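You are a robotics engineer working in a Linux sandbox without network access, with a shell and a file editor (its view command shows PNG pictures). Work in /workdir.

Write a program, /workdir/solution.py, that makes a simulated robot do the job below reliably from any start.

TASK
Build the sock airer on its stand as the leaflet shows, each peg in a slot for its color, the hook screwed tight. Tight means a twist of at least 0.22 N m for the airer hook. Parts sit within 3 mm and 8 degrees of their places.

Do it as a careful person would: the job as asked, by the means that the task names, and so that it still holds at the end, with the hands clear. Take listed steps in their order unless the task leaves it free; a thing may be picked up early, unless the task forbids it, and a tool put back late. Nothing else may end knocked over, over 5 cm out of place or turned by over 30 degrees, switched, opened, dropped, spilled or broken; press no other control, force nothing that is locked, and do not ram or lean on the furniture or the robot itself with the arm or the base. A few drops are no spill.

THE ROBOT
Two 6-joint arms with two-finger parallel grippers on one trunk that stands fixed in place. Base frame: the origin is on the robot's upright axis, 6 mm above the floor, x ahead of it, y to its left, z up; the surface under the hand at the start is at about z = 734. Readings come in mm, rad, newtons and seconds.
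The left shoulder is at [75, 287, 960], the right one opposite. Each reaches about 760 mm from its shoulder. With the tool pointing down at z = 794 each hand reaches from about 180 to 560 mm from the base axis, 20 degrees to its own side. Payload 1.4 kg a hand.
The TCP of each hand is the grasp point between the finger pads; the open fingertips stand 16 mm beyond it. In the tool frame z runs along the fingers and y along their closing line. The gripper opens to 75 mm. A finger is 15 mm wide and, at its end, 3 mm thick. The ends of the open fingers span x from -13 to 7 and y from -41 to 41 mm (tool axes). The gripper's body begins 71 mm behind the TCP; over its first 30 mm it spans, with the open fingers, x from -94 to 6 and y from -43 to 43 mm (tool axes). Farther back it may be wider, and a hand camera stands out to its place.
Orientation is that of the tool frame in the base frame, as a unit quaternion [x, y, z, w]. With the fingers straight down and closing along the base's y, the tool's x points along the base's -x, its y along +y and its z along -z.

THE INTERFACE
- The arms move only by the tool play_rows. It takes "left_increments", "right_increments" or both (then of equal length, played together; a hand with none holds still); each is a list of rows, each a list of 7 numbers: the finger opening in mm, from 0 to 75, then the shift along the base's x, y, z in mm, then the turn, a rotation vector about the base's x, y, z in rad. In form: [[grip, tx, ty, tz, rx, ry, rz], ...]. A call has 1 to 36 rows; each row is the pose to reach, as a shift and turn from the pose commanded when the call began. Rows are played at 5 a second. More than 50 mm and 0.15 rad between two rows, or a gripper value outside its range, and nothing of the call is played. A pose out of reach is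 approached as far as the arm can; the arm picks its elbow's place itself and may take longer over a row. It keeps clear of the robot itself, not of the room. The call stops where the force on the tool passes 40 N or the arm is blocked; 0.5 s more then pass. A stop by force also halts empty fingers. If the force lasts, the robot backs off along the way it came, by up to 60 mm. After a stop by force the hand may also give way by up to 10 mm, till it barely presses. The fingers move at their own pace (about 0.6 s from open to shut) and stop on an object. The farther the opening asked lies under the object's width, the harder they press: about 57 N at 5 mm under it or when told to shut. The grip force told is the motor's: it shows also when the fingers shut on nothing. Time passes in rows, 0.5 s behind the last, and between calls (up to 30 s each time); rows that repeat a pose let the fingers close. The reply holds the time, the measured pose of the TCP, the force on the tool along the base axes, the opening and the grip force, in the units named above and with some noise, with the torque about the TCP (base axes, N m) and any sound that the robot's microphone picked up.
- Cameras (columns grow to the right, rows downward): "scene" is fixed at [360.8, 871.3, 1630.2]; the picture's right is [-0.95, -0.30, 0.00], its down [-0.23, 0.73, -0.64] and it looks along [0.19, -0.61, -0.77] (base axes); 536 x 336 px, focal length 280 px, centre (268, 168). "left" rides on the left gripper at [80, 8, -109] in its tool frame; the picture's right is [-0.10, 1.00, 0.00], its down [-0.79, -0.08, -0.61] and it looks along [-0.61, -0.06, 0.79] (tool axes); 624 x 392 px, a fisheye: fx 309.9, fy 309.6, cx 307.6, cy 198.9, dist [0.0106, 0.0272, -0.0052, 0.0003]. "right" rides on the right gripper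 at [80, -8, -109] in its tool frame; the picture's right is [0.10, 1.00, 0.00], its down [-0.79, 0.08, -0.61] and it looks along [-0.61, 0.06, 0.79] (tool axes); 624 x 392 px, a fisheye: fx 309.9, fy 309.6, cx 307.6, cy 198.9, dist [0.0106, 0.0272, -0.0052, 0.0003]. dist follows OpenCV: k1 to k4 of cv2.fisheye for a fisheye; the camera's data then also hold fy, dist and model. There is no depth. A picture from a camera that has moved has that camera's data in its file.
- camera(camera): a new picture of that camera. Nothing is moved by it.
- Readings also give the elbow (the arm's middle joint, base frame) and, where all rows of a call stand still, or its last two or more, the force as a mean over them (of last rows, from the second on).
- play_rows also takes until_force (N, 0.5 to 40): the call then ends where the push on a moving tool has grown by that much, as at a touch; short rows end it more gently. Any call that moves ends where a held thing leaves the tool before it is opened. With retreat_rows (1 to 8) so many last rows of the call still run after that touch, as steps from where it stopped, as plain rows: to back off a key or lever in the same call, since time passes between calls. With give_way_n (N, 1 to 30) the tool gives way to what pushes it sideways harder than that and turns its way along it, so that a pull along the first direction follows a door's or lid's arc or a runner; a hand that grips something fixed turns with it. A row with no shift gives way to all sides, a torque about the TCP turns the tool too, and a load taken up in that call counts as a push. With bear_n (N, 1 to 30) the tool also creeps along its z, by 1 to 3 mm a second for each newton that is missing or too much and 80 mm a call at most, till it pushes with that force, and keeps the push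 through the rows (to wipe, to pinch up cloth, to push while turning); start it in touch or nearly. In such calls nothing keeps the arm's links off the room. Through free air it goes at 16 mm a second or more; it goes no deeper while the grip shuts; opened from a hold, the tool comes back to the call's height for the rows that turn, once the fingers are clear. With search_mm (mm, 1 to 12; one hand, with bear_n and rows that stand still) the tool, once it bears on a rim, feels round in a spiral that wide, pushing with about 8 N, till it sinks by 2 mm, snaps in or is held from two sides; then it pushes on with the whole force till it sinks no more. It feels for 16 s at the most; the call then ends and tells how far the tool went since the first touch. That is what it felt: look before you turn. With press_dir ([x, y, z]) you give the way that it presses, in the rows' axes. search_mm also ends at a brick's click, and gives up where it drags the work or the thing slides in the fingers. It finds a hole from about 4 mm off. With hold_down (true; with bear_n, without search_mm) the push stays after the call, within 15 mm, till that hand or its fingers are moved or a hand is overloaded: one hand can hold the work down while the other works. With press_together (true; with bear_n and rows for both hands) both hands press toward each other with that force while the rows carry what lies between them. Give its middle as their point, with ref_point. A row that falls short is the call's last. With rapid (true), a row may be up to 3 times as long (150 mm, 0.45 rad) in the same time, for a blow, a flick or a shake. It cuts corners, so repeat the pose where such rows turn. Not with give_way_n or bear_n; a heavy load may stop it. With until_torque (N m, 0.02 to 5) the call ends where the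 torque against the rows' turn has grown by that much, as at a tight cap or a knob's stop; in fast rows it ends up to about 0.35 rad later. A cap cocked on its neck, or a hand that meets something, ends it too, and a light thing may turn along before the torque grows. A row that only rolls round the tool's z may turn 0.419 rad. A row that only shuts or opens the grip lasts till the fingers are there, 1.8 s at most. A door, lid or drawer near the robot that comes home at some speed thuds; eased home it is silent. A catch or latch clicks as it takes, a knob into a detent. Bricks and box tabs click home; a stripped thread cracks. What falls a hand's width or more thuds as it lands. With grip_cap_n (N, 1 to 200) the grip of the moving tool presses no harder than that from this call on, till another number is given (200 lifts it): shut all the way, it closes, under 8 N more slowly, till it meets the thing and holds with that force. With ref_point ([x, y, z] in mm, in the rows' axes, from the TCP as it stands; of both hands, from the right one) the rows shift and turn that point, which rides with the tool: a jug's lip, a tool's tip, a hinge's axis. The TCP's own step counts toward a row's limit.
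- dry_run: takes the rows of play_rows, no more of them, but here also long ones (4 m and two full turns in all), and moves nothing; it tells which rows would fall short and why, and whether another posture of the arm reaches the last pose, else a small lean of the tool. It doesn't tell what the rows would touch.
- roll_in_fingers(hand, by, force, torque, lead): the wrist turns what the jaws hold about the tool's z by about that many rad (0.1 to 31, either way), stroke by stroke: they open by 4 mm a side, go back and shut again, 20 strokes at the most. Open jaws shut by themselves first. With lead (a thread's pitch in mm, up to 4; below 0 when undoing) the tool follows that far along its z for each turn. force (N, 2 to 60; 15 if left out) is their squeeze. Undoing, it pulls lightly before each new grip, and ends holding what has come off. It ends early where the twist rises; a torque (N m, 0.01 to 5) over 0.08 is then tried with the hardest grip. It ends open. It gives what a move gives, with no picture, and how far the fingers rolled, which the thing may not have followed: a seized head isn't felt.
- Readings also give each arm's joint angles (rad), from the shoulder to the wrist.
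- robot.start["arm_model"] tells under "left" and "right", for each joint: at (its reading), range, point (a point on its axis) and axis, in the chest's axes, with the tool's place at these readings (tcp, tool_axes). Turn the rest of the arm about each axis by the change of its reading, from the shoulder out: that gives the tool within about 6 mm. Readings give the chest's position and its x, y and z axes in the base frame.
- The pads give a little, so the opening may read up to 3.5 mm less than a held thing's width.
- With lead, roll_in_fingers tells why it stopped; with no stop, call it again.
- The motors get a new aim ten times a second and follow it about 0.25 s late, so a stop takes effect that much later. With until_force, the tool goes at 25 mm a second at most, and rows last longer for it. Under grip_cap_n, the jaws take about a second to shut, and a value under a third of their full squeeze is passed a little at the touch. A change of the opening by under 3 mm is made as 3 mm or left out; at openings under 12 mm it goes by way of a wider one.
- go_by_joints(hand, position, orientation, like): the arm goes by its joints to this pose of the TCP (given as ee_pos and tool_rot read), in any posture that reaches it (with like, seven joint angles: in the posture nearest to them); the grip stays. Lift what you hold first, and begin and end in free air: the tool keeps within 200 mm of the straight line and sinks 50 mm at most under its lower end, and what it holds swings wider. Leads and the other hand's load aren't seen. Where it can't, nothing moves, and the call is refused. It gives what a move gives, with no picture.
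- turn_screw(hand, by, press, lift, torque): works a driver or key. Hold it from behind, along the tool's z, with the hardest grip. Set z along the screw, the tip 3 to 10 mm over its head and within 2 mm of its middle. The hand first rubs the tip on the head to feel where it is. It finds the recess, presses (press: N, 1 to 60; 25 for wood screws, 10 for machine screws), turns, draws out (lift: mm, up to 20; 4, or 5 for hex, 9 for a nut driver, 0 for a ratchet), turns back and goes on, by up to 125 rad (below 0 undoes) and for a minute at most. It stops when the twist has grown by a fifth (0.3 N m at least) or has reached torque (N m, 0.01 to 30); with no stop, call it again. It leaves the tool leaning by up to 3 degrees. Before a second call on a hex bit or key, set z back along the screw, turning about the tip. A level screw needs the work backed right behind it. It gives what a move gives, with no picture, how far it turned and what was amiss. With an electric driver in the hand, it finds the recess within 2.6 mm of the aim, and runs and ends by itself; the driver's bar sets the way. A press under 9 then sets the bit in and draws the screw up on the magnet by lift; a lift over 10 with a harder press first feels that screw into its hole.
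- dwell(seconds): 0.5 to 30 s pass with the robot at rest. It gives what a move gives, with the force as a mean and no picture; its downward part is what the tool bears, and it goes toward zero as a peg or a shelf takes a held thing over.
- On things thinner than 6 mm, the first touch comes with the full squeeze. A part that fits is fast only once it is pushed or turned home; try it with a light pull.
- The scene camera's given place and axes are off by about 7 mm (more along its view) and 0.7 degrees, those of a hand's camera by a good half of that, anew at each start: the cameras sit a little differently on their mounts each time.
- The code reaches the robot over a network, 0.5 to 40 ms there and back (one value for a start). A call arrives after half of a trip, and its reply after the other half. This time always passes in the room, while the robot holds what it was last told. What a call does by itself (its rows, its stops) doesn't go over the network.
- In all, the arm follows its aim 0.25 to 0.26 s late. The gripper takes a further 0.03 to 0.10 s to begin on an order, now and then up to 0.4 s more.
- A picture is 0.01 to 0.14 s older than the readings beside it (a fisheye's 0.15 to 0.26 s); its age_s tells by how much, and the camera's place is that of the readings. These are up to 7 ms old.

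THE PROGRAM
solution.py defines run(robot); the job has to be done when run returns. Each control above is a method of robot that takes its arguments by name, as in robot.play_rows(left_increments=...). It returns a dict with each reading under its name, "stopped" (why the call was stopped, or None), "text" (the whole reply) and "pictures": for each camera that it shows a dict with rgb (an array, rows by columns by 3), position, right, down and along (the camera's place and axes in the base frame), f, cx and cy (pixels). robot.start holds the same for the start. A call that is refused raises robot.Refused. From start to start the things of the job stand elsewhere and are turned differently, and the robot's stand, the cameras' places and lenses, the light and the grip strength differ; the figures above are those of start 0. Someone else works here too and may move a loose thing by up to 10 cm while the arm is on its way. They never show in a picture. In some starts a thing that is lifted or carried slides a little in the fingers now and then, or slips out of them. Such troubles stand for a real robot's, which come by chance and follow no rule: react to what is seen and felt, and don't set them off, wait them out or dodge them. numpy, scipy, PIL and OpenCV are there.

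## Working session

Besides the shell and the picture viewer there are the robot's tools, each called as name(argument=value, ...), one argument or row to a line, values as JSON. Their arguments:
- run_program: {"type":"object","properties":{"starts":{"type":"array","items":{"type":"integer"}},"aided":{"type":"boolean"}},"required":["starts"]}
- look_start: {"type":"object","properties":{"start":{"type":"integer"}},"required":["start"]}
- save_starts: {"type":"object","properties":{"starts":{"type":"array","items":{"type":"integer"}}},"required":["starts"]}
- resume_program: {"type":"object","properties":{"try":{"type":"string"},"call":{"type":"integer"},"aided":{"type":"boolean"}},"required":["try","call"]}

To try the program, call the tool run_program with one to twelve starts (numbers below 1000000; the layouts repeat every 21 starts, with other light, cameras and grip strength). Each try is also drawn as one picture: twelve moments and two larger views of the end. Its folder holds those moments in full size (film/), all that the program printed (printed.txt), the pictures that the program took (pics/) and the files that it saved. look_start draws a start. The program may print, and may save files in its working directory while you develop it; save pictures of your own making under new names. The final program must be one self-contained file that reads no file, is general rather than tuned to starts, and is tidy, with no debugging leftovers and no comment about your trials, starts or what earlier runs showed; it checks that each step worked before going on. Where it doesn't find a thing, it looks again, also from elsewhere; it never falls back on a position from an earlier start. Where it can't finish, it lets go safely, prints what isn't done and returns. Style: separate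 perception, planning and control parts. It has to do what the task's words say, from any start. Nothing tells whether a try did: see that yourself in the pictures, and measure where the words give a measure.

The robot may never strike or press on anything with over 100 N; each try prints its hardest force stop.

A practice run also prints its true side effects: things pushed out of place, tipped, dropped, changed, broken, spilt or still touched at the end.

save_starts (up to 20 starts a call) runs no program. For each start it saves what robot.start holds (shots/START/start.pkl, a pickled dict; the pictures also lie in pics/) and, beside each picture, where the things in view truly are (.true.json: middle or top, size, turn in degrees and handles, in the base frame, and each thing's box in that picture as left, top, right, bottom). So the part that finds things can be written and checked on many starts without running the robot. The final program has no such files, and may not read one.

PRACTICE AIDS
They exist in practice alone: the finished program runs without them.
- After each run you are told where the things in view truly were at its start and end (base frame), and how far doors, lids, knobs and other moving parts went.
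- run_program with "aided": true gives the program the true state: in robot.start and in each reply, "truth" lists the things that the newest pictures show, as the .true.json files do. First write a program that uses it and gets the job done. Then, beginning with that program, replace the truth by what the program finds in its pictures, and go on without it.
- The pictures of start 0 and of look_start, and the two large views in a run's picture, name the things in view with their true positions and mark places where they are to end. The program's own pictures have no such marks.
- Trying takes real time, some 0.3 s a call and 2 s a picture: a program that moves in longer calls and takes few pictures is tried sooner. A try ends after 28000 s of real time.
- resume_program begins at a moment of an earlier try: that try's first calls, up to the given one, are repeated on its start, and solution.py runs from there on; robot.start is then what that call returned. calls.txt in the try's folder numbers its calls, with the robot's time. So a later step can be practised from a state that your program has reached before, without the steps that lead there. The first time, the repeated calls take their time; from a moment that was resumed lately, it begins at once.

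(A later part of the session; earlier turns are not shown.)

run_program(
  starts=[1,5,13,17,7,9,20,11],
  aided=true,
)

```text
start 1: the program ran to its end; ended at 1833 s after 1114 calls; force stops 0; side effects: none; picture: runs/043_start1/film.png
truly, at the start (base frame, mm): airer spine middle [566.0, 324.0, 755.0], turned -1.0 degrees; cross bar middle [481.0, 219.0, 737.0], turned 11.0 degrees; cross bar middle [559.0, 590.0, 737.0], turned -30.0 degrees; cross bar middle [596.0, 436.0, 737.0], turned 168.0 degrees; cover strip middle [585.0, -79.0, 736.0], turned 89.0 degrees; red hanging peg middle [451.0, -277.0, 774.0], turned -96.0 degrees; red hanging peg middle [359.0, -213.0, 774.0], turned -96.0 degrees; yellow hanging peg middle [316.0, -155.0, 774.0], turned -96.0 degrees; yellow hanging peg middle [304.0, -260.0, 774.0], turned -96.0 degrees; yellow hanging peg middle [347.0, -319.0, 774.0], turned -96.0 degrees; yellow hanging peg middle [414.0, -166.0, 774.0], turned -96.0 degrees; yellow hanging peg middle [402.0, -271.0, 774.0], turned -96.0 degrees; yellow hanging peg middle [445.0, -330.0, 774.0], turned -96.0 degrees; blue hanging peg middle [310.0, -207.0, 774.0], turned -96.0 degrees; blue hanging peg middle [298.0, -313.0, 774.0], turned -96.0 degrees; blue hanging peg middle [365.0, -160.0, 774.0], turned -96.0 degrees
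truly, at the end (base frame, mm): airer spine middle [496.0, 72.0, 829.0], turned -96.0 degrees; cross bar middle [487.0, -26.0, 825.0], turned -5.0 degrees; cross bar middle [507.0, 170.0, 825.0], turned -8.0 degrees; cross bar middle [496.0, 72.0, 825.0], turned 173.0 degrees; cover strip middle [496.0, 71.0, 836.0], turned 84.0 degrees; red hanging peg middle [481.0, -74.0, 797.0], turned -96.0 degrees; red hanging peg middle [511.0, 216.0, 797.0], turned -96.0 degrees; yellow hanging peg middle [555.0, 64.0, 808.0], turned -7.0 degrees; yellow hanging peg middle [567.0, 161.0, 809.0], turned -8.0 degrees; yellow hanging peg middle [427.0, -21.0, 809.0], turned 176.0 degrees; yellow hanging peg middle [547.0, -31.0, 809.0], turned 175.0 degrees; yellow hanging peg middle [437.0, 80.0, 809.0], turned 174.0 degrees; yellow hanging peg middle [448.0, 178.0, 809.0], turned -6.0 degrees; blue hanging peg middle [608.0, 57.0, 808.0], turned -7.0 degrees; blue hanging peg middle [384.0, 87.0, 808.0], turned -7.0 degrees; blue hanging peg middle [620.0, 154.0, 809.0], turned -8.0 degrees
59 Done: looking round
133 Done: clearing the site
161 Done: the spine on the stand
259 Done: the cross bars
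301 Done: the cover strip
522 Done: the hook screwed tight
736 Done: the yellow pegs
903 Trying again: the peg slipped out of the fingers
1025 Done: the blue pegs
1099 Done: the red pegs
1113 Done: every peg seen in its slot

start 5: the program ran to its end; ended at 1995 s after 1051 calls; force stops 0; side effects: none; picture: runs/043_start5/film.png
truly, at the start (base frame, mm): airer spine middle [483.0, 338.0, 764.0], turned -19.0 degrees; cross bar middle [513.0, 459.0, 745.0], turned 174.0 degrees; cross bar middle [516.0, 529.0, 745.0], turned -6.0 degrees; cross bar middle [589.0, 662.0, 745.0], turned -154.0 degrees; cover strip middle [736.0, -174.0, 744.0], turned 127.0 degrees; red hanging peg middle [488.0, -189.0, 785.0], turned -91.0 degrees; red hanging peg middle [381.0, -129.0, 785.0], turned -91.0 degrees; yellow hanging peg middle [329.0, -70.0, 785.0], turned -91.0 degrees; yellow hanging peg middle [327.0, -186.0, 785.0], turned -91.0 degrees; yellow hanging peg middle [380.0, -245.0, 785.0], turned -91.0 degrees; yellow hanging peg middle [436.0, -72.0, 785.0], turned -91.0 degrees; yellow hanging peg middle [434.0, -188.0, 785.0], turned -91.0 degrees; yellow hanging peg middle [487.0, -246.0, 785.0], turned -91.0 degrees; blue hanging peg middle [328.0, -128.0, 785.0], turned -91.0 degrees; blue hanging peg middle [326.0, -244.0, 785.0], turned -91.0 degrees; blue hanging peg middle [382.0, -71.0, 785.0], turned -91.0 degrees
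truly, at the end (base frame, mm): airer spine middle [492.0, 165.0, 845.0], turned -91.0 degrees; cross bar middle [490.0, 58.0, 841.0], turned 177.0 degrees; cross bar middle [493.0, 165.0, 841.0], turned -1.0 degrees; cross bar middle [495.0, 273.0, 841.0], turned 180.0 degrees; cover strip middle [745.0, -172.0, 744.0], turned 128.0 degrees; red hanging peg middle [488.0, -189.0, 785.0], turned -91.0 degrees; red hanging peg middle [381.0, -129.0, 785.0], turned -91.0 degrees; yellow hanging peg middle [329.0, -70.0, 785.0], turned -91.0 degrees; yellow hanging peg middle [327.0, -186.0, 785.0], turned -91.0 degrees; yellow hanging peg middle [380.0, -245.0, 785.0], turned -91.0 degrees; yellow hanging peg middle [436.0, -72.0, 785.0], turned -91.0 degrees; yellow hanging peg middle [434.0, -188.0, 785.0], turned -91.0 degrees; yellow hanging peg middle [487.0, -246.0, 785.0], turned -91.0 degrees; blue hanging peg middle [328.0, -128.0, 785.0], turned -91.0 degrees; blue hanging peg middle [326.0, -244.0, 785.0], turned -91.0 degrees; blue hanging peg middle [382.0, -71.0, 785.0], turned -91.0 degrees
59 Done: looking round
91 Trying again: the hook did not stay where it was put
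122 Trying again: the cover strip did not stay where it was put
154 Trying again: the cover strip did not stay where it was put
190 Trying again: the cover strip did not stay where it was put
230 Trying again: the cover strip did not stay where it was put
259 Trying again: the cover strip did not stay where it was put
292 Trying again: the cover strip did not stay where it was put
320 Trying again: the cover strip did not stay where it was put
348 Trying again: the cover strip did not stay where it was put
394 Trying again: the cover strip did not stay where it was put
424 Trying again: the cover strip did not stay where it was put
452 Trying again: the cover strip did not stay where it was put
485 Trying again: the cover strip did not stay where it was put
523 Trying again: the cover strip did not stay where it was put
555 Trying again: the cover strip did not stay where it was put
555 Done: clearing the site
584 Done: the spine on the stand
687 Done: the cross bars
714 Trying again: the cover strip did not stay where it was put
747 Trying again: the cover strip did not stay where it was put
776 Trying again: the cover strip did not stay where it was put
806 Trying again: the cover strip did not stay where it was put
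841 Trying again: the cover strip did not stay where it was put
872 Trying again: the cover strip did not stay where it was put
903 Trying again: the cover strip did not stay where it was put
934 Trying again: the cover strip did not stay where it was put
963 Trying again: the cover strip did not stay where it was put
987 Trying again: the cover strip did not stay where it was put
1016 Trying again: the cover strip did not stay where it was put
1050 Trying again: the cover strip did not stay where it was put
1050 Not done, as the cover strip did not stay where it was put: the cover strip, the hook screwed tight, the yellow pegs, the blue pegs, the red pegs, every peg seen in its slot

start 13: the program ran to its end; ended at 2154 s after 1346 calls; force stops 0; side effects: none; picture: runs/043_start13/film.png
truly, at the start (base frame, mm): airer spine middle [567.0, 216.0, 753.0], turned 14.0 degrees; cross bar middle [539.0, 317.0, 736.0], turned -8.0 degrees; cross bar middle [568.0, 385.0, 736.0], turned -2.0 degrees; cross bar middle [514.0, 457.0, 736.0], turned -170.0 degrees; cover strip middle [429.0, 39.0, 735.0], turned 65.0 degrees; red hanging peg middle [547.0, -322.0, 771.0], turned -92.0 degrees; red hanging peg middle [454.0, -267.0, 771.0], turned -92.0 degrees; yellow hanging peg middle [409.0, -214.0, 771.0], turned -92.0 degrees; yellow hanging peg middle [404.0, -316.0, 771.0], turned -92.0 degrees; yellow hanging peg middle [450.0, -369.0, 771.0], turned -92.0 degrees; yellow hanging peg middle [503.0, -218.0, 771.0], turned -92.0 degrees; yellow hanging peg middle [499.0, -320.0, 771.0], turned -92.0 degrees; yellow hanging peg middle [544.0, -373.0, 771.0], turned -92.0 degrees; blue hanging peg middle [407.0, -265.0, 771.0],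 turned -92.0 degrees; blue hanging peg middle [402.0, -367.0, 771.0], turned -92.0 degrees; blue hanging peg middle [456.0, -216.0, 771.0], turned -92.0 degrees
truly, at the end (base frame, mm): airer spine middle [569.0, 27.0, 824.0], turned -93.0 degrees; cross bar middle [570.0, 28.0, 821.0], turned -3.0 degrees; cross bar middle [565.0, -67.0, 821.0], turned -3.0 degrees; cross bar middle [574.0, 122.0, 821.0], turned 175.0 degrees; cover strip middle [569.0, 28.0, 831.0], turned 87.0 degrees; red hanging peg middle [576.0, 168.0, 794.0], turned -91.0 degrees; red hanging peg middle [563.0, -112.0, 793.0], turned -92.0 degrees; yellow hanging peg middle [627.0, 25.0, 805.0], turned 178.0 degrees; yellow hanging peg middle [631.0, 117.0, 805.0], turned -5.0 degrees; yellow hanging peg middle [513.0, 30.0, 805.0], turned -3.0 degrees; yellow hanging peg middle [622.0, -70.0, 805.0], turned 176.0 degrees; yellow hanging peg middle [517.0, 127.0, 805.0], turned -4.0 degrees; yellow hanging peg middle [508.0, -64.0, 805.0], turned -3.0 degrees; blue hanging peg middle [679.0, 22.0, 805.0], turned -3.0 degrees; blue hanging peg middle [682.0, 113.0, 805.0], turned 175.0 degrees; blue hanging peg middle [465.0, 131.0, 805.0], turned 174.0 degrees
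61 Done: looking round
115 Trying again: the hook did not stay where it was put
149 Done: clearing the site
179 Done: the spine on the stand
285 Done: the cross bars
320 Done: the cover strip
562 Done: the hook screwed tight
872 Done: the yellow pegs
921 Leaving a slot for later: no hand gets the peg to its place
1224 Done: the blue pegs
1330 Done: the red pegs
1345 Done: every peg seen in its slot

start 17: the program ran to its end; ended at 1793 s after 1124 calls; force stops 0; side effects: none; picture: runs/043_start17/film.png
truly, at the start (base frame, mm): airer spine middle [578.0, 288.0, 762.0], turned -82.0 degrees; cross bar middle [370.0, 443.0, 744.0], turned -1.0 degrees; cross bar middle [473.0, 574.0, 744.0], turned -155.0 degrees; cross bar middle [486.0, 693.0, 744.0], turned -8.0 degrees; cover strip middle [601.0, -23.0, 743.0], turned 140.0 degrees; red hanging peg middle [468.0, -92.0, 781.0], turned -86.0 degrees; red hanging peg middle [366.0, -47.0, 781.0], turned -86.0 degrees; yellow hanging peg middle [312.0, 3.0, 781.0], turned -86.0 degrees; yellow hanging peg middle [320.0, -104.0, 781.0], turned -86.0 degrees; yellow hanging peg middle [374.0, -153.0, 781.0], turned -86.0 degrees; yellow hanging peg middle [411.0, 10.0, 781.0], turned -86.0 degrees; yellow hanging peg middle [419.0, -96.0, 781.0], turned -86.0 degrees; yellow hanging peg middle [472.0, -145.0, 781.0], turned -86.0 degrees; blue hanging peg middle [316.0, -50.0, 781.0], turned -86.0 degrees; blue hanging peg middle [325.0, -157.0, 781.0], turned -86.0 degrees; blue hanging peg middle [361.0, 7.0, 781.0], turned -86.0 degrees
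truly, at the end (base frame, mm): airer spine middle [447.0, 259.0, 836.0], turned -85.0 degrees; cross bar middle [456.0, 161.0, 832.0], turned 4.0 degrees; cross bar middle [446.0, 260.0, 832.0], turned -176.0 degrees; cross bar middle [438.0, 357.0, 832.0], turned 6.0 degrees; cover strip middle [447.0, 260.0, 843.0], turned 95.0 degrees; red hanging peg middle [459.0, 114.0, 804.0], turned -85.0 degrees; red hanging peg middle [434.0, 406.0, 804.0], turned 95.0 degrees; yellow hanging peg middle [506.0, 265.0, 816.0], turned 5.0 degrees; yellow hanging peg middle [516.0, 165.0, 816.0], turned 4.0 degrees; yellow hanging peg middle [378.0, 351.0, 816.0], turned 6.0 degrees; yellow hanging peg middle [498.0, 363.0, 816.0], turned 6.0 degrees; yellow hanging peg middle [387.0, 255.0, 816.0], turned 4.0 degrees; yellow hanging peg middle [397.0, 158.0, 816.0], turned 3.0 degrees; blue hanging peg middle [552.0, 369.0, 816.0], turned 6.0 degrees; blue hanging peg middle [570.0, 169.0, 816.0], turned 4.0 degrees; blue hanging peg middle [561.0, 269.0, 816.0], turned 5.0 degrees
60 Done: looking round
142 Done: clearing the site
189 Done: the spine on the stand
277 Done: the cross bars
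310 Done: the cover strip
485 Done: the hook screwed tight
529 Trying again: the peg is not where it was
663 Trying again: the peg is not where it was
709 Trying again: the peg is not where it was
840 Done: the yellow pegs
1033 Done: the blue pegs
1106 Done: the red pegs
1122 Done: every peg seen in its slot

start 7: the program ran to its end; ended at 1728 s after 1074 calls; force stops 0; side effects: none; picture: runs/043_start7/film.png
truly, at the start (base frame, mm): airer spine middle [460.0, 252.0, 763.0], turned 21.0 degrees; cross bar middle [453.0, 462.0, 746.0], turned 7.0 degrees; cross bar middle [447.0, 518.0, 746.0], turned 6.0 degrees; cross bar middle [372.0, 585.0, 746.0], turned 6.0 degrees; cover strip middle [616.0, -83.0, 745.0], turned 118.0 degrees; red hanging peg middle [520.0, -200.0, 781.0], turned -84.0 degrees; red hanging peg middle [419.0, -159.0, 781.0], turned -84.0 degrees; yellow hanging peg middle [366.0, -113.0, 781.0], turned -84.0 degrees; yellow hanging peg middle [377.0, -216.0, 781.0], turned -84.0 degrees; yellow hanging peg middle [431.0, -262.0, 781.0], turned -84.0 degrees; yellow hanging peg middle [461.0, -102.0, 781.0], turned -84.0 degrees; yellow hanging peg middle [473.0, -205.0, 781.0], turned -84.0 degrees; yellow hanging peg middle [526.0, -251.0, 781.0], turned -84.0 degrees; blue hanging peg middle [372.0, -165.0, 781.0], turned -84.0 degrees; blue hanging peg middle [383.0, -267.0, 781.0], turned -84.0 degrees; blue hanging peg middle [413.0, -108.0, 781.0], turned -84.0 degrees
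truly, at the end (base frame, mm): airer spine middle [489.0, 150.0, 835.0], turned 97.0 degrees; cross bar middle [501.0, 55.0, 831.0], turned 7.0 degrees; cross bar middle [478.0, 246.0, 831.0], turned 6.0 degrees; cross bar middle [489.0, 151.0, 831.0], turned 7.0 degrees; cover strip middle [489.0, 151.0, 842.0], turned 97.0 degrees; red hanging peg middle [506.0, 9.0, 804.0], turned -83.0 degrees; red hanging peg middle [471.0, 291.0, 804.0], turned -83.0 degrees; yellow hanging peg middle [547.0, 157.0, 815.0], turned 7.0 degrees; yellow hanging peg middle [536.0, 252.0, 819.0], turned 6.0 degrees; yellow hanging peg middle [420.0, 240.0, 816.0], turned 6.0 degrees; yellow hanging peg middle [559.0, 63.0, 816.0], turned 7.0 degrees; yellow hanging peg middle [433.0, 144.0, 815.0], turned -173.0 degrees; yellow hanging peg middle [444.0, 48.0, 815.0], turned 7.0 degrees; blue hanging peg middle [600.0, 164.0, 816.0], turned 7.0 degrees; blue hanging peg middle [391.0, 41.0, 816.0], turned 7.0 degrees; blue hanging peg middle [589.0, 258.0, 816.0], turned 6.0 degrees
60 Done: looking round
130 Done: clearing the site
170 Done: the spine on the stand
258 Done: the cross bars
290 Done: the cover strip
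460 Done: the hook screwed tight
737 Done: the yellow pegs
972 Done: the blue pegs
1059 Done: the red pegs
1073 Done: every peg seen in its slot

start 9: the program ran to its end; ended at 18358 s after 7126 calls; force stops 0; side effects: airer yellow on the floor; airer yellow on the floor; airer yellow on the floor; airer blue on the floor; airer blue on the floor; airer hook is still touched; picture: runs/043_start9/film.png
truly, at the start (base frame, mm): airer spine middle [621.0, 117.0, 768.0], turned 111.0 degrees; cross bar middle [433.0, 367.0, 750.0], turned 10.0 degrees; cross bar middle [516.0, 445.0, 750.0], turned 0.0 degrees; cross bar middle [531.0, 587.0, 750.0], turned 13.0 degrees; cover strip middle [666.0, -334.0, 749.0], turned 26.0 degrees; red hanging peg middle [469.0, -263.0, 789.0], turned -92.0 degrees; red hanging peg middle [366.0, -203.0, 789.0], turned -92.0 degrees; yellow hanging peg middle [315.0, -145.0, 789.0], turned -92.0 degrees; yellow hanging peg middle [312.0, -258.0, 789.0], turned -92.0 degrees; yellow hanging peg middle [362.0, -316.0, 789.0], turned -92.0 degrees; yellow hanging peg middle [420.0, -148.0, 789.0], turned -92.0 degrees; yellow hanging peg middle [416.0, -262.0, 789.0], turned -92.0 degrees; yellow hanging peg middle [467.0, -320.0, 789.0], turned -92.0 degrees; blue hanging peg middle [313.0, -202.0, 789.0], turned -92.0 degrees; blue hanging peg middle [310.0, -315.0, 789.0], turned -92.0 degrees; blue hanging peg middle [368.0, -147.0, 789.0], turned -92.0 degrees
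truly, at the end (base frame, mm): airer spine middle [217.0, 275.0, 735.0], turned -27.0 degrees; cross bar middle [219.0, 275.0, 732.0], turned -110.0 degrees; cross bar middle [293.0, 236.0, 794.0], turned -110.0 degrees; cover strip middle [213.0, 276.0, 741.0], turned -27.0 degrees; red hanging peg middle [470.0, -65.0, 782.0], turned 89.0 degrees; red hanging peg middle [390.0, 192.0, 751.0], turned 86.0 degrees; yellow hanging peg middle [350.0, 277.0, 751.0], turned 9.0 degrees; blue hanging peg middle [587.0, 91.0, 782.0], turned -1.0 degrees; blue hanging peg middle [623.0, 151.0, 751.0], turned 60.0 degrees; blue hanging peg middle [410.0, 80.0, 782.0], turned 178.0 degrees; blue hanging peg middle [301.0, 399.0, 751.0], turned -41.0 degrees; airer hook middle [185.0, 278.0, 776.0], turned -99.0 degrees
eaving a slot for later: the peg did not stay where it was put
5319 Done: the blue pegs
5358 Trying again: the peg did not stay where it was put
5378 Leaving a slot for later: no hand gets at the peg
5416 Trying again: the peg did not stay where it was put
5434 Leaving a slot for later: no hand gets at the peg
5434 Done: the red pegs
5582 Leaving a slot for later: the peg is not to be found
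5619 Trying again: the peg did not stay where it was put
5652 Trying again: the peg did not stay where it was put
5688 Trying again: the peg did not stay where it was put
5726 Trying again: the peg did not stay where it was put
5762 Trying again: the peg did not stay where it was put
5795 Trying again: the peg did not stay where it was put
5837 Trying again: the peg did not stay where it was put
5865 Trying again: the fingers did not get round the peg
5927 Trying again: the peg did not stay where it was put
5946 Leaving a slot for later: no hand gets at the peg
5965 Trying again: the peg did not stay where it was put
6018 Trying again: the peg did not stay where it was put
6064 Trying again: the peg did not stay where it was put
6131 Trying again: the peg did not stay where it was put
6169 Trying again: the peg did not stay where it was put
6203 Trying again: the peg did not stay where it was put
6227 Trying again: the peg is not where it was
6251 Trying again: the peg is not where it was
6372 Trying again: the peg did not stay where it was put
6393 Trying again: the peg is not where it was
6431 Trying again: the peg did not stay where it was put
6464 Trying again: the peg did not stay where it was put
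6501 Trying again: the peg did not stay where it was put
6551 Leaving a slot for later: the peg did not stay where it was put
6707 Leaving a slot for later: the peg is not to be found
6747 Leaving a slot for later: no hand gets at the peg
6778 Trying again: the peg did not stay where it was put
6813 Trying again: the peg did not stay where it was put
6885 Trying again: the peg did not stay where it was put
6919 Trying again: the peg did not stay where it was put
6954 Trying again: the peg did not stay where it was put
6988 Trying again: the peg did not stay where it was put
7022 Trying again: the peg did not stay where it was put
7059 Trying again: the peg did not stay where it was put
7088 Trying again: the peg did not stay where it was put
7108 Leaving a slot for later: no hand gets at the peg
7125 Not done, as 14 of the slots lack their peg: every peg seen in its slot

start 20: the program ran to its end; ended at 1686 s after 990 calls; force stops 0; side effects: none; picture: runs/043_start20/film.png
truly, at the start (base frame, mm): airer spine middle [468.0, 291.0, 772.0], turned -179.0 degrees; cross bar middle [575.0, 362.0, 756.0], turned -2.0 degrees; cross bar middle [525.0, 454.0, 756.0], turned -8.0 degrees; cross bar middle [589.0, 531.0, 756.0], turned 166.0 degrees; cover strip middle [575.0, -134.0, 755.0], turned 111.0 degrees; red hanging peg middle [413.0, -277.0, 791.0], turned -96.0 degrees; red hanging peg middle [323.0, -216.0, 791.0], turned -96.0 degrees; yellow hanging peg middle [281.0, -160.0, 791.0], turned -96.0 degrees; yellow hanging peg middle [271.0, -263.0, 791.0], turned -96.0 degrees; yellow hanging peg middle [313.0, -319.0, 791.0], turned -96.0 degrees; yellow hanging peg middle [375.0, -170.0, 791.0], turned -96.0 degrees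; yellow hanging peg middle [365.0, -272.0, 791.0], turned -96.0 degrees; yellow hanging peg middle [408.0, -328.0, 791.0], turned -96.0 degrees; blue hanging peg middle [276.0, -212.0, 791.0], turned -96.0 degrees; blue hanging peg middle [266.0, -314.0, 791.0], turned -96.0 degrees; blue hanging peg middle [328.0, -165.0, 791.0], turned -96.0 degrees
truly, at the end (base frame, mm): airer spine middle [455.0, 71.0, 844.0], turned 84.0 degrees; cross bar middle [465.0, 166.0, 840.0], turned -6.0 degrees; cross bar middle [455.0, 71.0, 840.0], turned -6.0 degrees; cross bar middle [445.0, -24.0, 840.0], turned 172.0 degrees; cover strip middle [455.0, 71.0, 851.0], turned -96.0 degrees; red hanging peg middle [469.0, 212.0, 813.0], turned -95.0 degrees; red hanging peg middle [441.0, -70.0, 813.0], turned -96.0 degrees; yellow hanging peg middle [513.0, 65.0, 825.0], turned -7.0 degrees; yellow hanging peg middle [388.0, -16.0, 825.0], turned 172.0 degrees; yellow hanging peg middle [503.0, -32.0, 825.0], turned 172.0 degrees; yellow hanging peg middle [523.0, 160.0, 825.0], turned -6.0 degrees; yellow hanging peg middle [408.0, 172.0, 824.0], turned -6.0 degrees; yellow hanging peg middle [398.0, 77.0, 825.0], turned 174.0 degrees; blue hanging peg middle [336.0, -9.0, 824.0], turned -8.0 degrees; blue hanging peg middle [356.0, 177.0, 824.0], turned -6.0 degrees; blue hanging peg middle [565.0, 60.0, 825.0], turned -6.0 degrees
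59 Done: looking round
111 Done: clearing the site
143 Done: the spine on the stand
213 Trying again: the cross bar is not where it was
257 Done: the cross bars
282 Done: the cover strip
459 Done: the hook screwed tight
670 Done: the yellow pegs
877 Done: the blue pegs
976 Done: the red pegs
989 Done: every peg seen in its slot

start 11: the program ran to its end; ended at 1384 s after 644 calls; force stops 0; side effects: none; picture: runs/043_start11/film.png
truly, at the start (base frame, mm): airer spine middle [466.0, 274.0, 759.0], turned -8.0 degrees; cross bar middle [343.0, 35.0, 743.0], turned -116.0 degrees; cross bar middle [528.0, 367.0, 743.0], turned 172.0 degrees; cross bar middle [658.0, 412.0, 743.0], turned -10.0 degrees; cover strip middle [548.0, -249.0, 742.0], turned -108.0 degrees; red hanging peg middle [435.0, -313.0, 777.0], turned -96.0 degrees; red hanging peg middle [347.0, -252.0, 777.0], turned -96.0 degrees; yellow hanging peg middle [306.0, -197.0, 777.0], turned -96.0 degrees; yellow hanging peg middle [295.0, -298.0, 777.0], turned -96.0 degrees; yellow hanging peg middle [336.0, -353.0, 777.0], turned -96.0 degrees; yellow hanging peg middle [399.0, -207.0, 777.0], turned -96.0 degrees; yellow hanging peg middle [388.0, -308.0, 777.0], turned -96.0 degrees; yellow hanging peg middle [429.0, -363.0, 777.0], turned -96.0 degrees; blue hanging peg middle [300.0, -247.0, 777.0], turned -96.0 degrees; blue hanging peg middle [289.0, -348.0, 777.0], turned -96.0 degrees; blue hanging peg middle [353.0, -202.0, 777.0], turned -96.0 degrees
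truly, at the end (base frame, mm): airer spine middle [482.0, 34.0, 829.0], turned -96.0 degrees; cross bar middle [474.0, -59.0, 826.0], turned 174.0 degrees; cross bar middle [483.0, 34.0, 826.0], turned 174.0 degrees; cross bar middle [491.0, 128.0, 826.0], turned -6.0 degrees; cover strip middle [482.0, 35.0, 836.0], turned -96.0 degrees; red hanging peg middle [435.0, -313.0, 777.0], turned -96.0 degrees; red hanging peg middle [347.0, -252.0, 777.0], turned -96.0 degrees; yellow hanging peg middle [306.0, -197.0, 777.0], turned -96.0 degrees; yellow hanging peg middle [295.0, -298.0, 777.0], turned -96.0 degrees; yellow hanging peg middle [336.0, -353.0, 777.0], turned -96.0 degrees; yellow hanging peg middle [399.0, -207.0, 777.0], turned -96.0 degrees; yellow hanging peg middle [388.0, -308.0, 777.0], turned -96.0 degrees; yellow hanging peg middle [429.0, -363.0, 777.0], turned -96.0 degrees; blue hanging peg middle [300.0, -247.0, 777.0], turned -96.0 degrees; blue hanging peg middle [289.0, -348.0, 777.0], turned -96.0 degrees; blue hanging peg middle [353.0, -202.0, 777.0], turned -96.0 degrees
62 Done: looking round
83 Trying again: the hook did not stay where it was put
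119 Trying again: the hook did not stay where it was put
147 Trying again: the hook did not stay where it was put
176 Trying again: the hook did not stay where it was put
206 Trying again: the hook did not stay where it was put
232 Trying again: the hook did not stay where it was put
259 Trying again: the hook did not stay where it was put
310 Trying again: the hook did not stay where it was put
337 Trying again: the hook did not stay where it was put
365 Trying again: the hook did not stay where it was put
394 Trying again: the hook did not stay where it was put
422 Trying again: the hook did not stay where it was put
454 Trying again: the hook did not stay where it was put
480 Trying again: the hook did not stay where it was put
480 Done: clearing the site
511 Done: the spine on the stand
604 Done: the cross bars
634 Done: the cover strip
643 Not done, as no hand gets at the hook: the hook screwed tight, the yellow pegs, the blue pegs, the red pegs, every peg seen in its slot
```

```bash
cd /workdir && cp -r src src_043 && cat src/m_builder.py
```

```text
# =============================================================================
# The porter: gets a part to where it is wanted, whatever happens on the way.
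# =============================================================================

BAR_SEATS = [flat_pose((x, 0, SPINE_HEIGHT), math.pi / 2) for x in (0, -NOTCH_PITCH, NOTCH_PITCH)]
SPINE_SEAT, COVER_SEAT = pose(Z * POST_TOP), pose(Z * (SPINE_HEIGHT + BAR_HEIGHT))
HOOK_SEAT = pose(Z * (SPINE_HEIGHT + BAR_HEIGHT + COVER_HEIGHT))
THREAD_LEAD_IN, PERCH = 3.0, 55.0
LONGEST_DRAG = 130.0


class Porter(Worker):
    def ghosts(self):
        """The airer's frame as it will stand."""
        world = self.world
        spine = world.placed(self.stand, SPINE_SEAT)
        parts = [(SPINE, np.eye(4)), (COVER, COVER_SEAT)] + [(BAR, seat) for seat in BAR_SEATS]
        return [(shape, spine @ world.sized(seat), world.scale) for shape, seat in parts]

    def under_airer(self, shape, place):
        points = apply(place, shape_balls(shape, self.world.scale)[:, :3])
        points[:, 2] = self.world.table + POST_TOP + SPINE_HEIGHT
        return Space(0, self.ghosts(), fixtures=()).box_distances(points).min() < 30

    def room_around(self, body, solids=()):
        """For each cell of the table, how far it is from the rim, from other bodies and from the hull of these solids."""
        world, top, free = self.world, self.top, self.table_top.copy()
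        for other in world.bodies:
            if other is not body and (other.parent is None or other in self.pegs):
                free &= ~top.footprint(*world.solid(other))
        if solids:
            free &= ~top.region(np.vstack([apply(t, shape_balls(shape, scale)[:, :3]) for shape, t, scale in solids]))
        return cv2.distanceTransform(free.astype(np.uint8), cv2.DIST_L2, 5) * top.CELL

    # ----- stations

    def source(self, body):
        place = self.world.pose_of(body)
        upright = place[2, 2] > UPRIGHT
        depth = PEG_REACH * self.world.scale if upright and body in self.pegs else np.clip(body.local[2, 3] - 20, 0, 35)
        return Station(body.parent, body.local, place, depth, play=HOOK_PLAY if upright and body is self.hook else JAW_PLAY, body=body)

    def seats(self, parent, local, depth, yaws=(0, math.pi)):
        turned = [local @ flat_pose((0, 0, 0), yaw) for yaw in yaws]
        return [Station(parent, one, self.world.placed(parent, one), depth * self.world.scale, rest=one) for one in turned]

    def cover_seats(self, parent, spine):
        """A cover that can't be put on at one go is laid on the bars beside its seat, where it can be taken anew in any way."""
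        seats = self.seats(parent, spine @ COVER_SEAT, STUD_TOP - COVER_SEAT[2, 3])
        for offset in (-PERCH, PERCH) if self.cover.parent is not self.spine else ():
            seats += [replace(seat, cost=REGRASP_COST + 3) for seat in self.seats(parent, spine @ shifted(COVER_SEAT, Y * offset), 0)]
        return seats

    def slot_seats(self, parent, slot):
        """A peg may be let go before it is right down; it stays there and can be pressed home."""
        seats = self.seats(parent, slot, PEG_REACH)
        for seat, height in itertools.product(seats[:], (8, 16, 25, 34)):
            local = shifted(seat.rest, Z * height)
            seats.append(Station(parent, local, self.world.placed(parent, local), seat.depth - height, 2 + height / 30, rest=seat.rest))
        return seats

    def spare_slots(self):
        return [seat for parent, slot, _ in self.slots() if not self.peg_in(parent, slot) for seat in self.seats(parent, slot, PEG_REACH)]

    def stud_seats(self, parent, spine):
        """The hook is started on the stud with as long a turn as can be."""
        seats = []
        for turn in (175, 135, 100, 70):
            for seat in self.seats(parent, spine @ pose(Z * (STUD_TOP - THREAD_LEAD_IN)), THREAD_LEAD_IN, np.arange(0, 360, 15) * DEG):
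                seat.turn, seat.cost, seat.play = turn * DEG, (175 - turn) / 50, HOOK_PLAY
                seats.append(seat)
        return seats

    def stops(self, body, attitudes, count=200):
        """Free places on the table, away from where the airer stands."""
        world = self.world
        attitudes = [resting(body.shape, world.scale, r, np.zeros(2)) for r in attitudes]
        found = free_places(self.top, self.room_around(body, self.ghosts()), shape_balls(body.shape, world.scale), attitudes,
                            world.pose_of(body)[:3, 3], count)
        play = HOOK_PLAY if body is self.hook and attitudes[0][2, 2] > UPRIGHT else JAW_PLAY
        return [Station(None, local, world.placed(None, local), cost=0.03 * max(0, 45 - left), play=play) for local, left in found]

    def standing_stops(self, up):
        """Places where the lying hook can be stood up; it may be let go leaning a little."""
        stops = self.stops(self.hook, [rot(unit(np.cross(up, Z)) * lean * DEG) for lean in (0, -8, 8, -15, 15)], 600)
        for stop in stops:
            stop.cost += 15 * (1 - stop.local[2, 2])
            stop.righted = self.world.placed(None, settled(HOOK, self.world.scale, stop.local))
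        return stops

    # ----- routes

    def plan(self, sources, goals, aside=False):
        """The legs that take one of the sources' bodies to a goal. With `aside`, the last leg has to wait until the frame stands."""
        world, body, arms = self.world, sources[0].body, list(self.hands)
        holder = self.hands.get(body.parent)
        attitude = (holder.taken_from if holder else sources[0].place)[:3, :3]
        upright = attitude[2, 2] > UPRIGHT
        grasps = Grasps.of(pinches_of(body.shape, world.scale, attitude[2]) + ([holder.grasp] if holder else []),
                           [] if upright else pinches_of(body.shape, world.scale, Z))
        without = [body] if all(source.body is body for source in sources) else []
        space, later = self.space(without), self.space(without, self.ghosts()) if aside else None
        waiting = [replace(source, cost=source.cost + OVERHANG_COST * self.under_airer(body.shape, source.place))
                   for source in sources if not holder] if aside else sources
        cost, legs = plan_route(arms, grasps, later or space, waiting, goals)
        if cost > REGRASP_COST + 1 and not (holder and legs):
            stops = self.spare_slots() if body in self.pegs else []
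            if body is self.hook and not upright:
                stops += self.standing_stops(attitude[2])
            if not (body in self.pegs and upright):
                stops += self.stops(body, [settled(body.shape, world.scale, pose(r=attitude))[:3, :3]])
            cost, legs = min((cost, legs), plan_route(arms, grasps, space, sources, goals, stops, later), key=lambda route: route[0])
            if not legs and isinstance(body.parent, Body):
                cost, legs = plan_route(arms, grasps, space, sources, goals, stops, reserve=0.5)
        note('route', body.name, '%.1f' % cost, [(leg.arm.side, '%.0f' % np.degrees(np.arccos(-leg.grasp[2, 2])), 'w%.0f' % leg.width, leg.grasp[:3, 3], leg.goal.place[:3, 3], leg.goal.cost) for leg in legs])
        return legs

    def slide(self, body, goals, aside):
        """Drags a part that no hand can take toward the nearest place where one can."""
        def room_at(points):
            return room[self.top.cells(points[..., :2] @ (1, 1j))]

        def promise(way):
            return np.minimum(room_at(outline + way), 40).mean() - 0.3 * min(norm((outline.mean(0) + way - arm.foot)[:2]) for arm in self.hands)

        source, room = self.source(body), self.room_around(body)
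        outline = apply(source.place, shape_balls(body.shape, self.world.scale)[::2, :3])
        options = [replace(source, local=shifted(source.local, shift), place=shifted(source.place, shift), cost=cost,
                           slide=first * min(1, LONGEST_DRAG / norm(first))) for first, shift, cost in slides(room_at, outline)]
        for _ in range(6):
            legs = options and self.plan(options, goals, aside)
            if not legs:
                break
            way = legs[0].source.slide
            note('slide', way)
            if self.drag(body, way):
                return
            options = [other for other in options if unit(other.slide) @ unit(way) < 0.95]
        if not any(self.drag(body, way) for way in sorted(ring(35, 0, 8), key=promise)[:3:-1]):
            raise Stuck(f'no hand gets at the {body.name}')

    def advance(self, bodies, goals, aside=False):
        """Moves one of the bodies one leg toward a goal. Returns it if it has got there or, with `aside`, can wait where it is."""
        astray = [body for body in bodies if not self.knows(body) or isinstance(body.parent, Arm) or body.local[2, 2] < 0.99]
        bodies = sorted(astray, key=self.knows)[-1:] or bodies
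        self.find(bodies[0])
        goals = goals()
        legs = self.plan([self.source(body) for body in bodies], goals, aside)
        if not legs:
            if isinstance(bodies[0].parent, Arm):
                self.set_down(self.hands[bodies[0].parent])
            elif bodies[0].parent:
                raise Stuck(f'no hand gets the {bodies[0].name} to its place')
            else:
                self.slide(bodies[0], goals, aside)
            return None
        if aside and len(legs) == 1:
            return bodies[0]
        hand, body, goal = self.hands[legs[0].arm], legs[0].source.body, legs[0].goal
        if not hand.held:
            hand.taken_from = legs[0].source.place
            with self.attempt_at(legs[0].source.place @ legs[0].grasp):
                self.take(hand, legs[0])
            if not plan_route([hand.arm], Grasps.of([hand.grasp]), self.space(), [self.source(body)], [goal])[1]:
                goal = next((leg.goal for leg in self.plan([self.source(body)], goals, aside)), goal)
        self.deliver(hand, goal)
        return body if goal in goals else None

    def deliver(self, hand, goal):
        with self.attempt_at(goal.place @ hand.hold):
            self.put(hand, goal)
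            self.let_go(hand, goal)

    @contextlib.contextmanager
    def attempt_at(self, tool):
        try:
            yield
        except Trouble:
            self.mishaps.append(tool)
            raise

    def set_down(self, hand):
        """Lays what a hand holds on the table, as it comes."""
        world, body = self.world, hand.held
        attitudes = [rot(Y * pitch * DEG) @ DOWN @ body.local[:3, :3] for pitch in range(-50, 21, 10)]
        stops = self.stops(body, attitudes, 400)
        for stop in stops:
            stop.cost += apply(stop.local, body.shape.bounds.mean((0, 1)))[2] / 10
        legs = plan_route([hand.arm], Grasps.of([hand.grasp]), self.space(), [self.source(body)], stops)[1]
        if not legs:
            raise Stuck(f'there is no room to put the {body.name} down')
        self.deliver(hand, legs[0].goal)

    def insist(self, step, tries=12):
        """Repeats a step until it returns something."""
        reason = 'it takes too many moves'
        for _ in range(tries):
            try:
                result = step()
                if result:
                    return result
            except (Trouble, self.robot.Refused) as trouble:
                reason = trouble
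                print(f'Trying again: {trouble}')
                self.back_off()
        raise Stuck(reason)

    def back_off(self):
        for hand in set(self.hands.values()) - self.parked:
            if self.space().clearance(hand.tool, self.balls(hand)) < 20:
                with contextlib.suppress(Trouble, self.robot.Refused):
                    hand.rise(HOVER + 8)


# =============================================================================
# The builder: the leaflet's steps.
# =============================================================================

class Builder(Porter):
    def clear_site(self):
        """Moves the loose parts to where they can be taken from once the frame stands over the table."""
        def bar_seats():
            return [one for seat in BAR_SEATS for one in self.seats(self.stand, SPINE_SEAT @ seat, STUD_TOP - seat[2, 3])]

        waiting = [(self.hook, lambda: self.stud_seats(self.stand, SPINE_SEAT)), *((bar, bar_seats) for bar in self.bars),
                   (self.cover, lambda: self.cover_seats(self.stand, SPINE_SEAT))]
        for body, goals in 2 * waiting:
            with contextlib.suppress(Stuck):
                self.insist(lambda: self.advance([body], goals, aside=True), 7)
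            self.empty_hands()

    def fit_spine(self):
        self.insist(lambda: self.advance([self.spine], lambda: self.seats(self.stand, SPINE_SEAT, POST_PIN_TOP - POST_TOP)))

    def fit_bars(self):
        bars = list(self.bars)
        for seat, top in zip(BAR_SEATS, (STUD_TOP, SIDE_PIN_TOP, SIDE_PIN_TOP)):
            bars.remove(self.insist(lambda: self.advance(bars, lambda: self.seats(self.spine, seat, top - SPINE_HEIGHT))))

    def fit_cover(self):
        cover = self.cover
        self.insist(lambda: self.advance([cover], lambda: self.cover_seats(self.spine, np.eye(4))) and abs(cover.local[1, 3]) < PERCH / 2)

    def screw_hook(self):
        world, hook = self.world, self.hook
        if not (self.knows(hook) and hook.parent is self.spine or self.advance([hook], lambda: self.stud_seats(self.spine, np.eye(4)))):
            return False
        plan = plan_strokes(list(self.hands), self.space([hook]), world.placed(self.spine, HOOK_SEAT)[:3, 3] + 2 * Z, world.scale)
        if not plan:
            raise Stuck('no hand can turn the hook')
        note('strokes', plan[0].side, np.degrees(np.arccos(-plan[1][2, 2])), np.degrees(plan[3:]))
        hand = self.hands[plan[0]]
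        try:
            tight = any(self.stroke(hand, *plan[1:]) for _ in range(25))
        finally:
            hand.rise(HOVER + 8)
            self.confirm(hand, hook)
        return tight and hook.local[2, 3] - HOOK_SEAT[2, 3] < SEAT_TOLERANCE

    def fit_hook(self):
        self.insist(self.screw_hook)

    def fill_slot(self, parent, slot, pegs):
        peg = self.peg_in(parent, slot)
        if peg not in pegs:
            peg = self.advance(pegs, lambda: self.slot_seats(parent, slot))
        if peg and self.pride(peg) > SEAT_TOLERANCE:
            self.press_home(peg)
            if self.pride(peg) > SEAT_TOLERANCE:
                self.advance([peg], lambda: self.slot_seats(parent, slot))
                return None
        return peg

    def fit_pegs(self, colour):
        """Fills the slots of one colour from the back to the front, so that no peg stands in the way of the next."""
        def order(entry):
            x, y, _ = (inv(self.bench()) @ self.world.placed(*entry[:2]))[:3, 3]
            return 0.2 * abs(x) - y

        slots = [entry[:2] for entry in sorted(self.slots(), key=order) if entry[2] == colour]
        present = [self.peg_in(*slot) for slot in slots]
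        spare = [peg for peg in self.pegs if peg.shape is PEGS[colour] and peg not in present]
        for slot, there in zip(slots, present):
            pegs = [there] if there else spare
            try:
                if pegs:
                    pegs.remove(self.insist(lambda: self.fill_slot(*slot, pegs), 16))
            except Stuck as reason:
                print(f'Leaving a slot for later: {reason}')
                self.empty_hands()
                spare = [peg for peg in spare if self.knows(peg) and peg.parent]

    def open_slots(self):
        """Looks the airer over, and counts the slots without a peg of their colour right down."""
        world = self.world
        self.shake_frame()
        views = [view for x in (-80, 80) for view in self.look_around(apply(self.bench(), (x, 0, POST_TOP + STUD_TOP)), 3)]
        for peg in self.pegs:
            if self.knows(peg) and peg.parent and peg.root is self.stand:
                places = self.places_in(peg.parent, self.slot_of(peg))
                world.lose(peg)
                note('inspected', self.adopt_best(peg, places, views, enough=0.8), peg.local[:3, 3])
        pegs = [(self.peg_in(parent, slot), colour) for parent, slot, colour in self.slots() if colour]
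        return sum(not peg or peg.shape is not PEGS[colour] or self.pride(peg) > SEAT_TOLERANCE for peg, colour in pegs)

    def make_good(self):
        for attempt in range(3):
            count = self.open_slots()
            if not count:
                return
            for colour in PEGS if attempt < 2 else ():
                self.fit_pegs(colour)
        raise Stuck(f'{count} of the slots lack their peg')

    def empty_hands(self):
        for hand in self.hands.values():
            self.insist(lambda: not hand.held or self.set_down(hand), 4)

    def withdraw(self):
        self.empty_hands()
        for hand in self.hands.values():
            self.insist(lambda: self.park(hand) or True, 3)

    def steps(self):
        return [('looking round', self.survey), ('clearing the site', self.clear_site), ('the spine on the stand', self.fit_spine),
                ('the cross bars', self.fit_bars), ('the cover strip', self.fit_cover), ('the hook screwed tight', self.fit_hook),
                ('the yellow pegs', lambda: self.fit_pegs(YELLOW)), ('the blue pegs', lambda: self.fit_pegs(BLUE)),
                ('the red pegs', lambda: self.fit_pegs(RED)), ('every peg seen in its slot', self.make_good)]


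def run(robot):
    builder = Builder(robot)
    steps = builder.steps()
    try:
        while steps:
            steps[0][1]()
            print(f'Done: {steps.pop(0)[0]}')
    except (Stuck, Trouble, robot.Refused) as reason:
        print(f'Not done, as {reason}: ' + ', '.join(name for name, _ in steps))
    try:
        builder.withdraw()
    except Stuck as reason:
        print(f'The hands are not clear, as {reason}')
```

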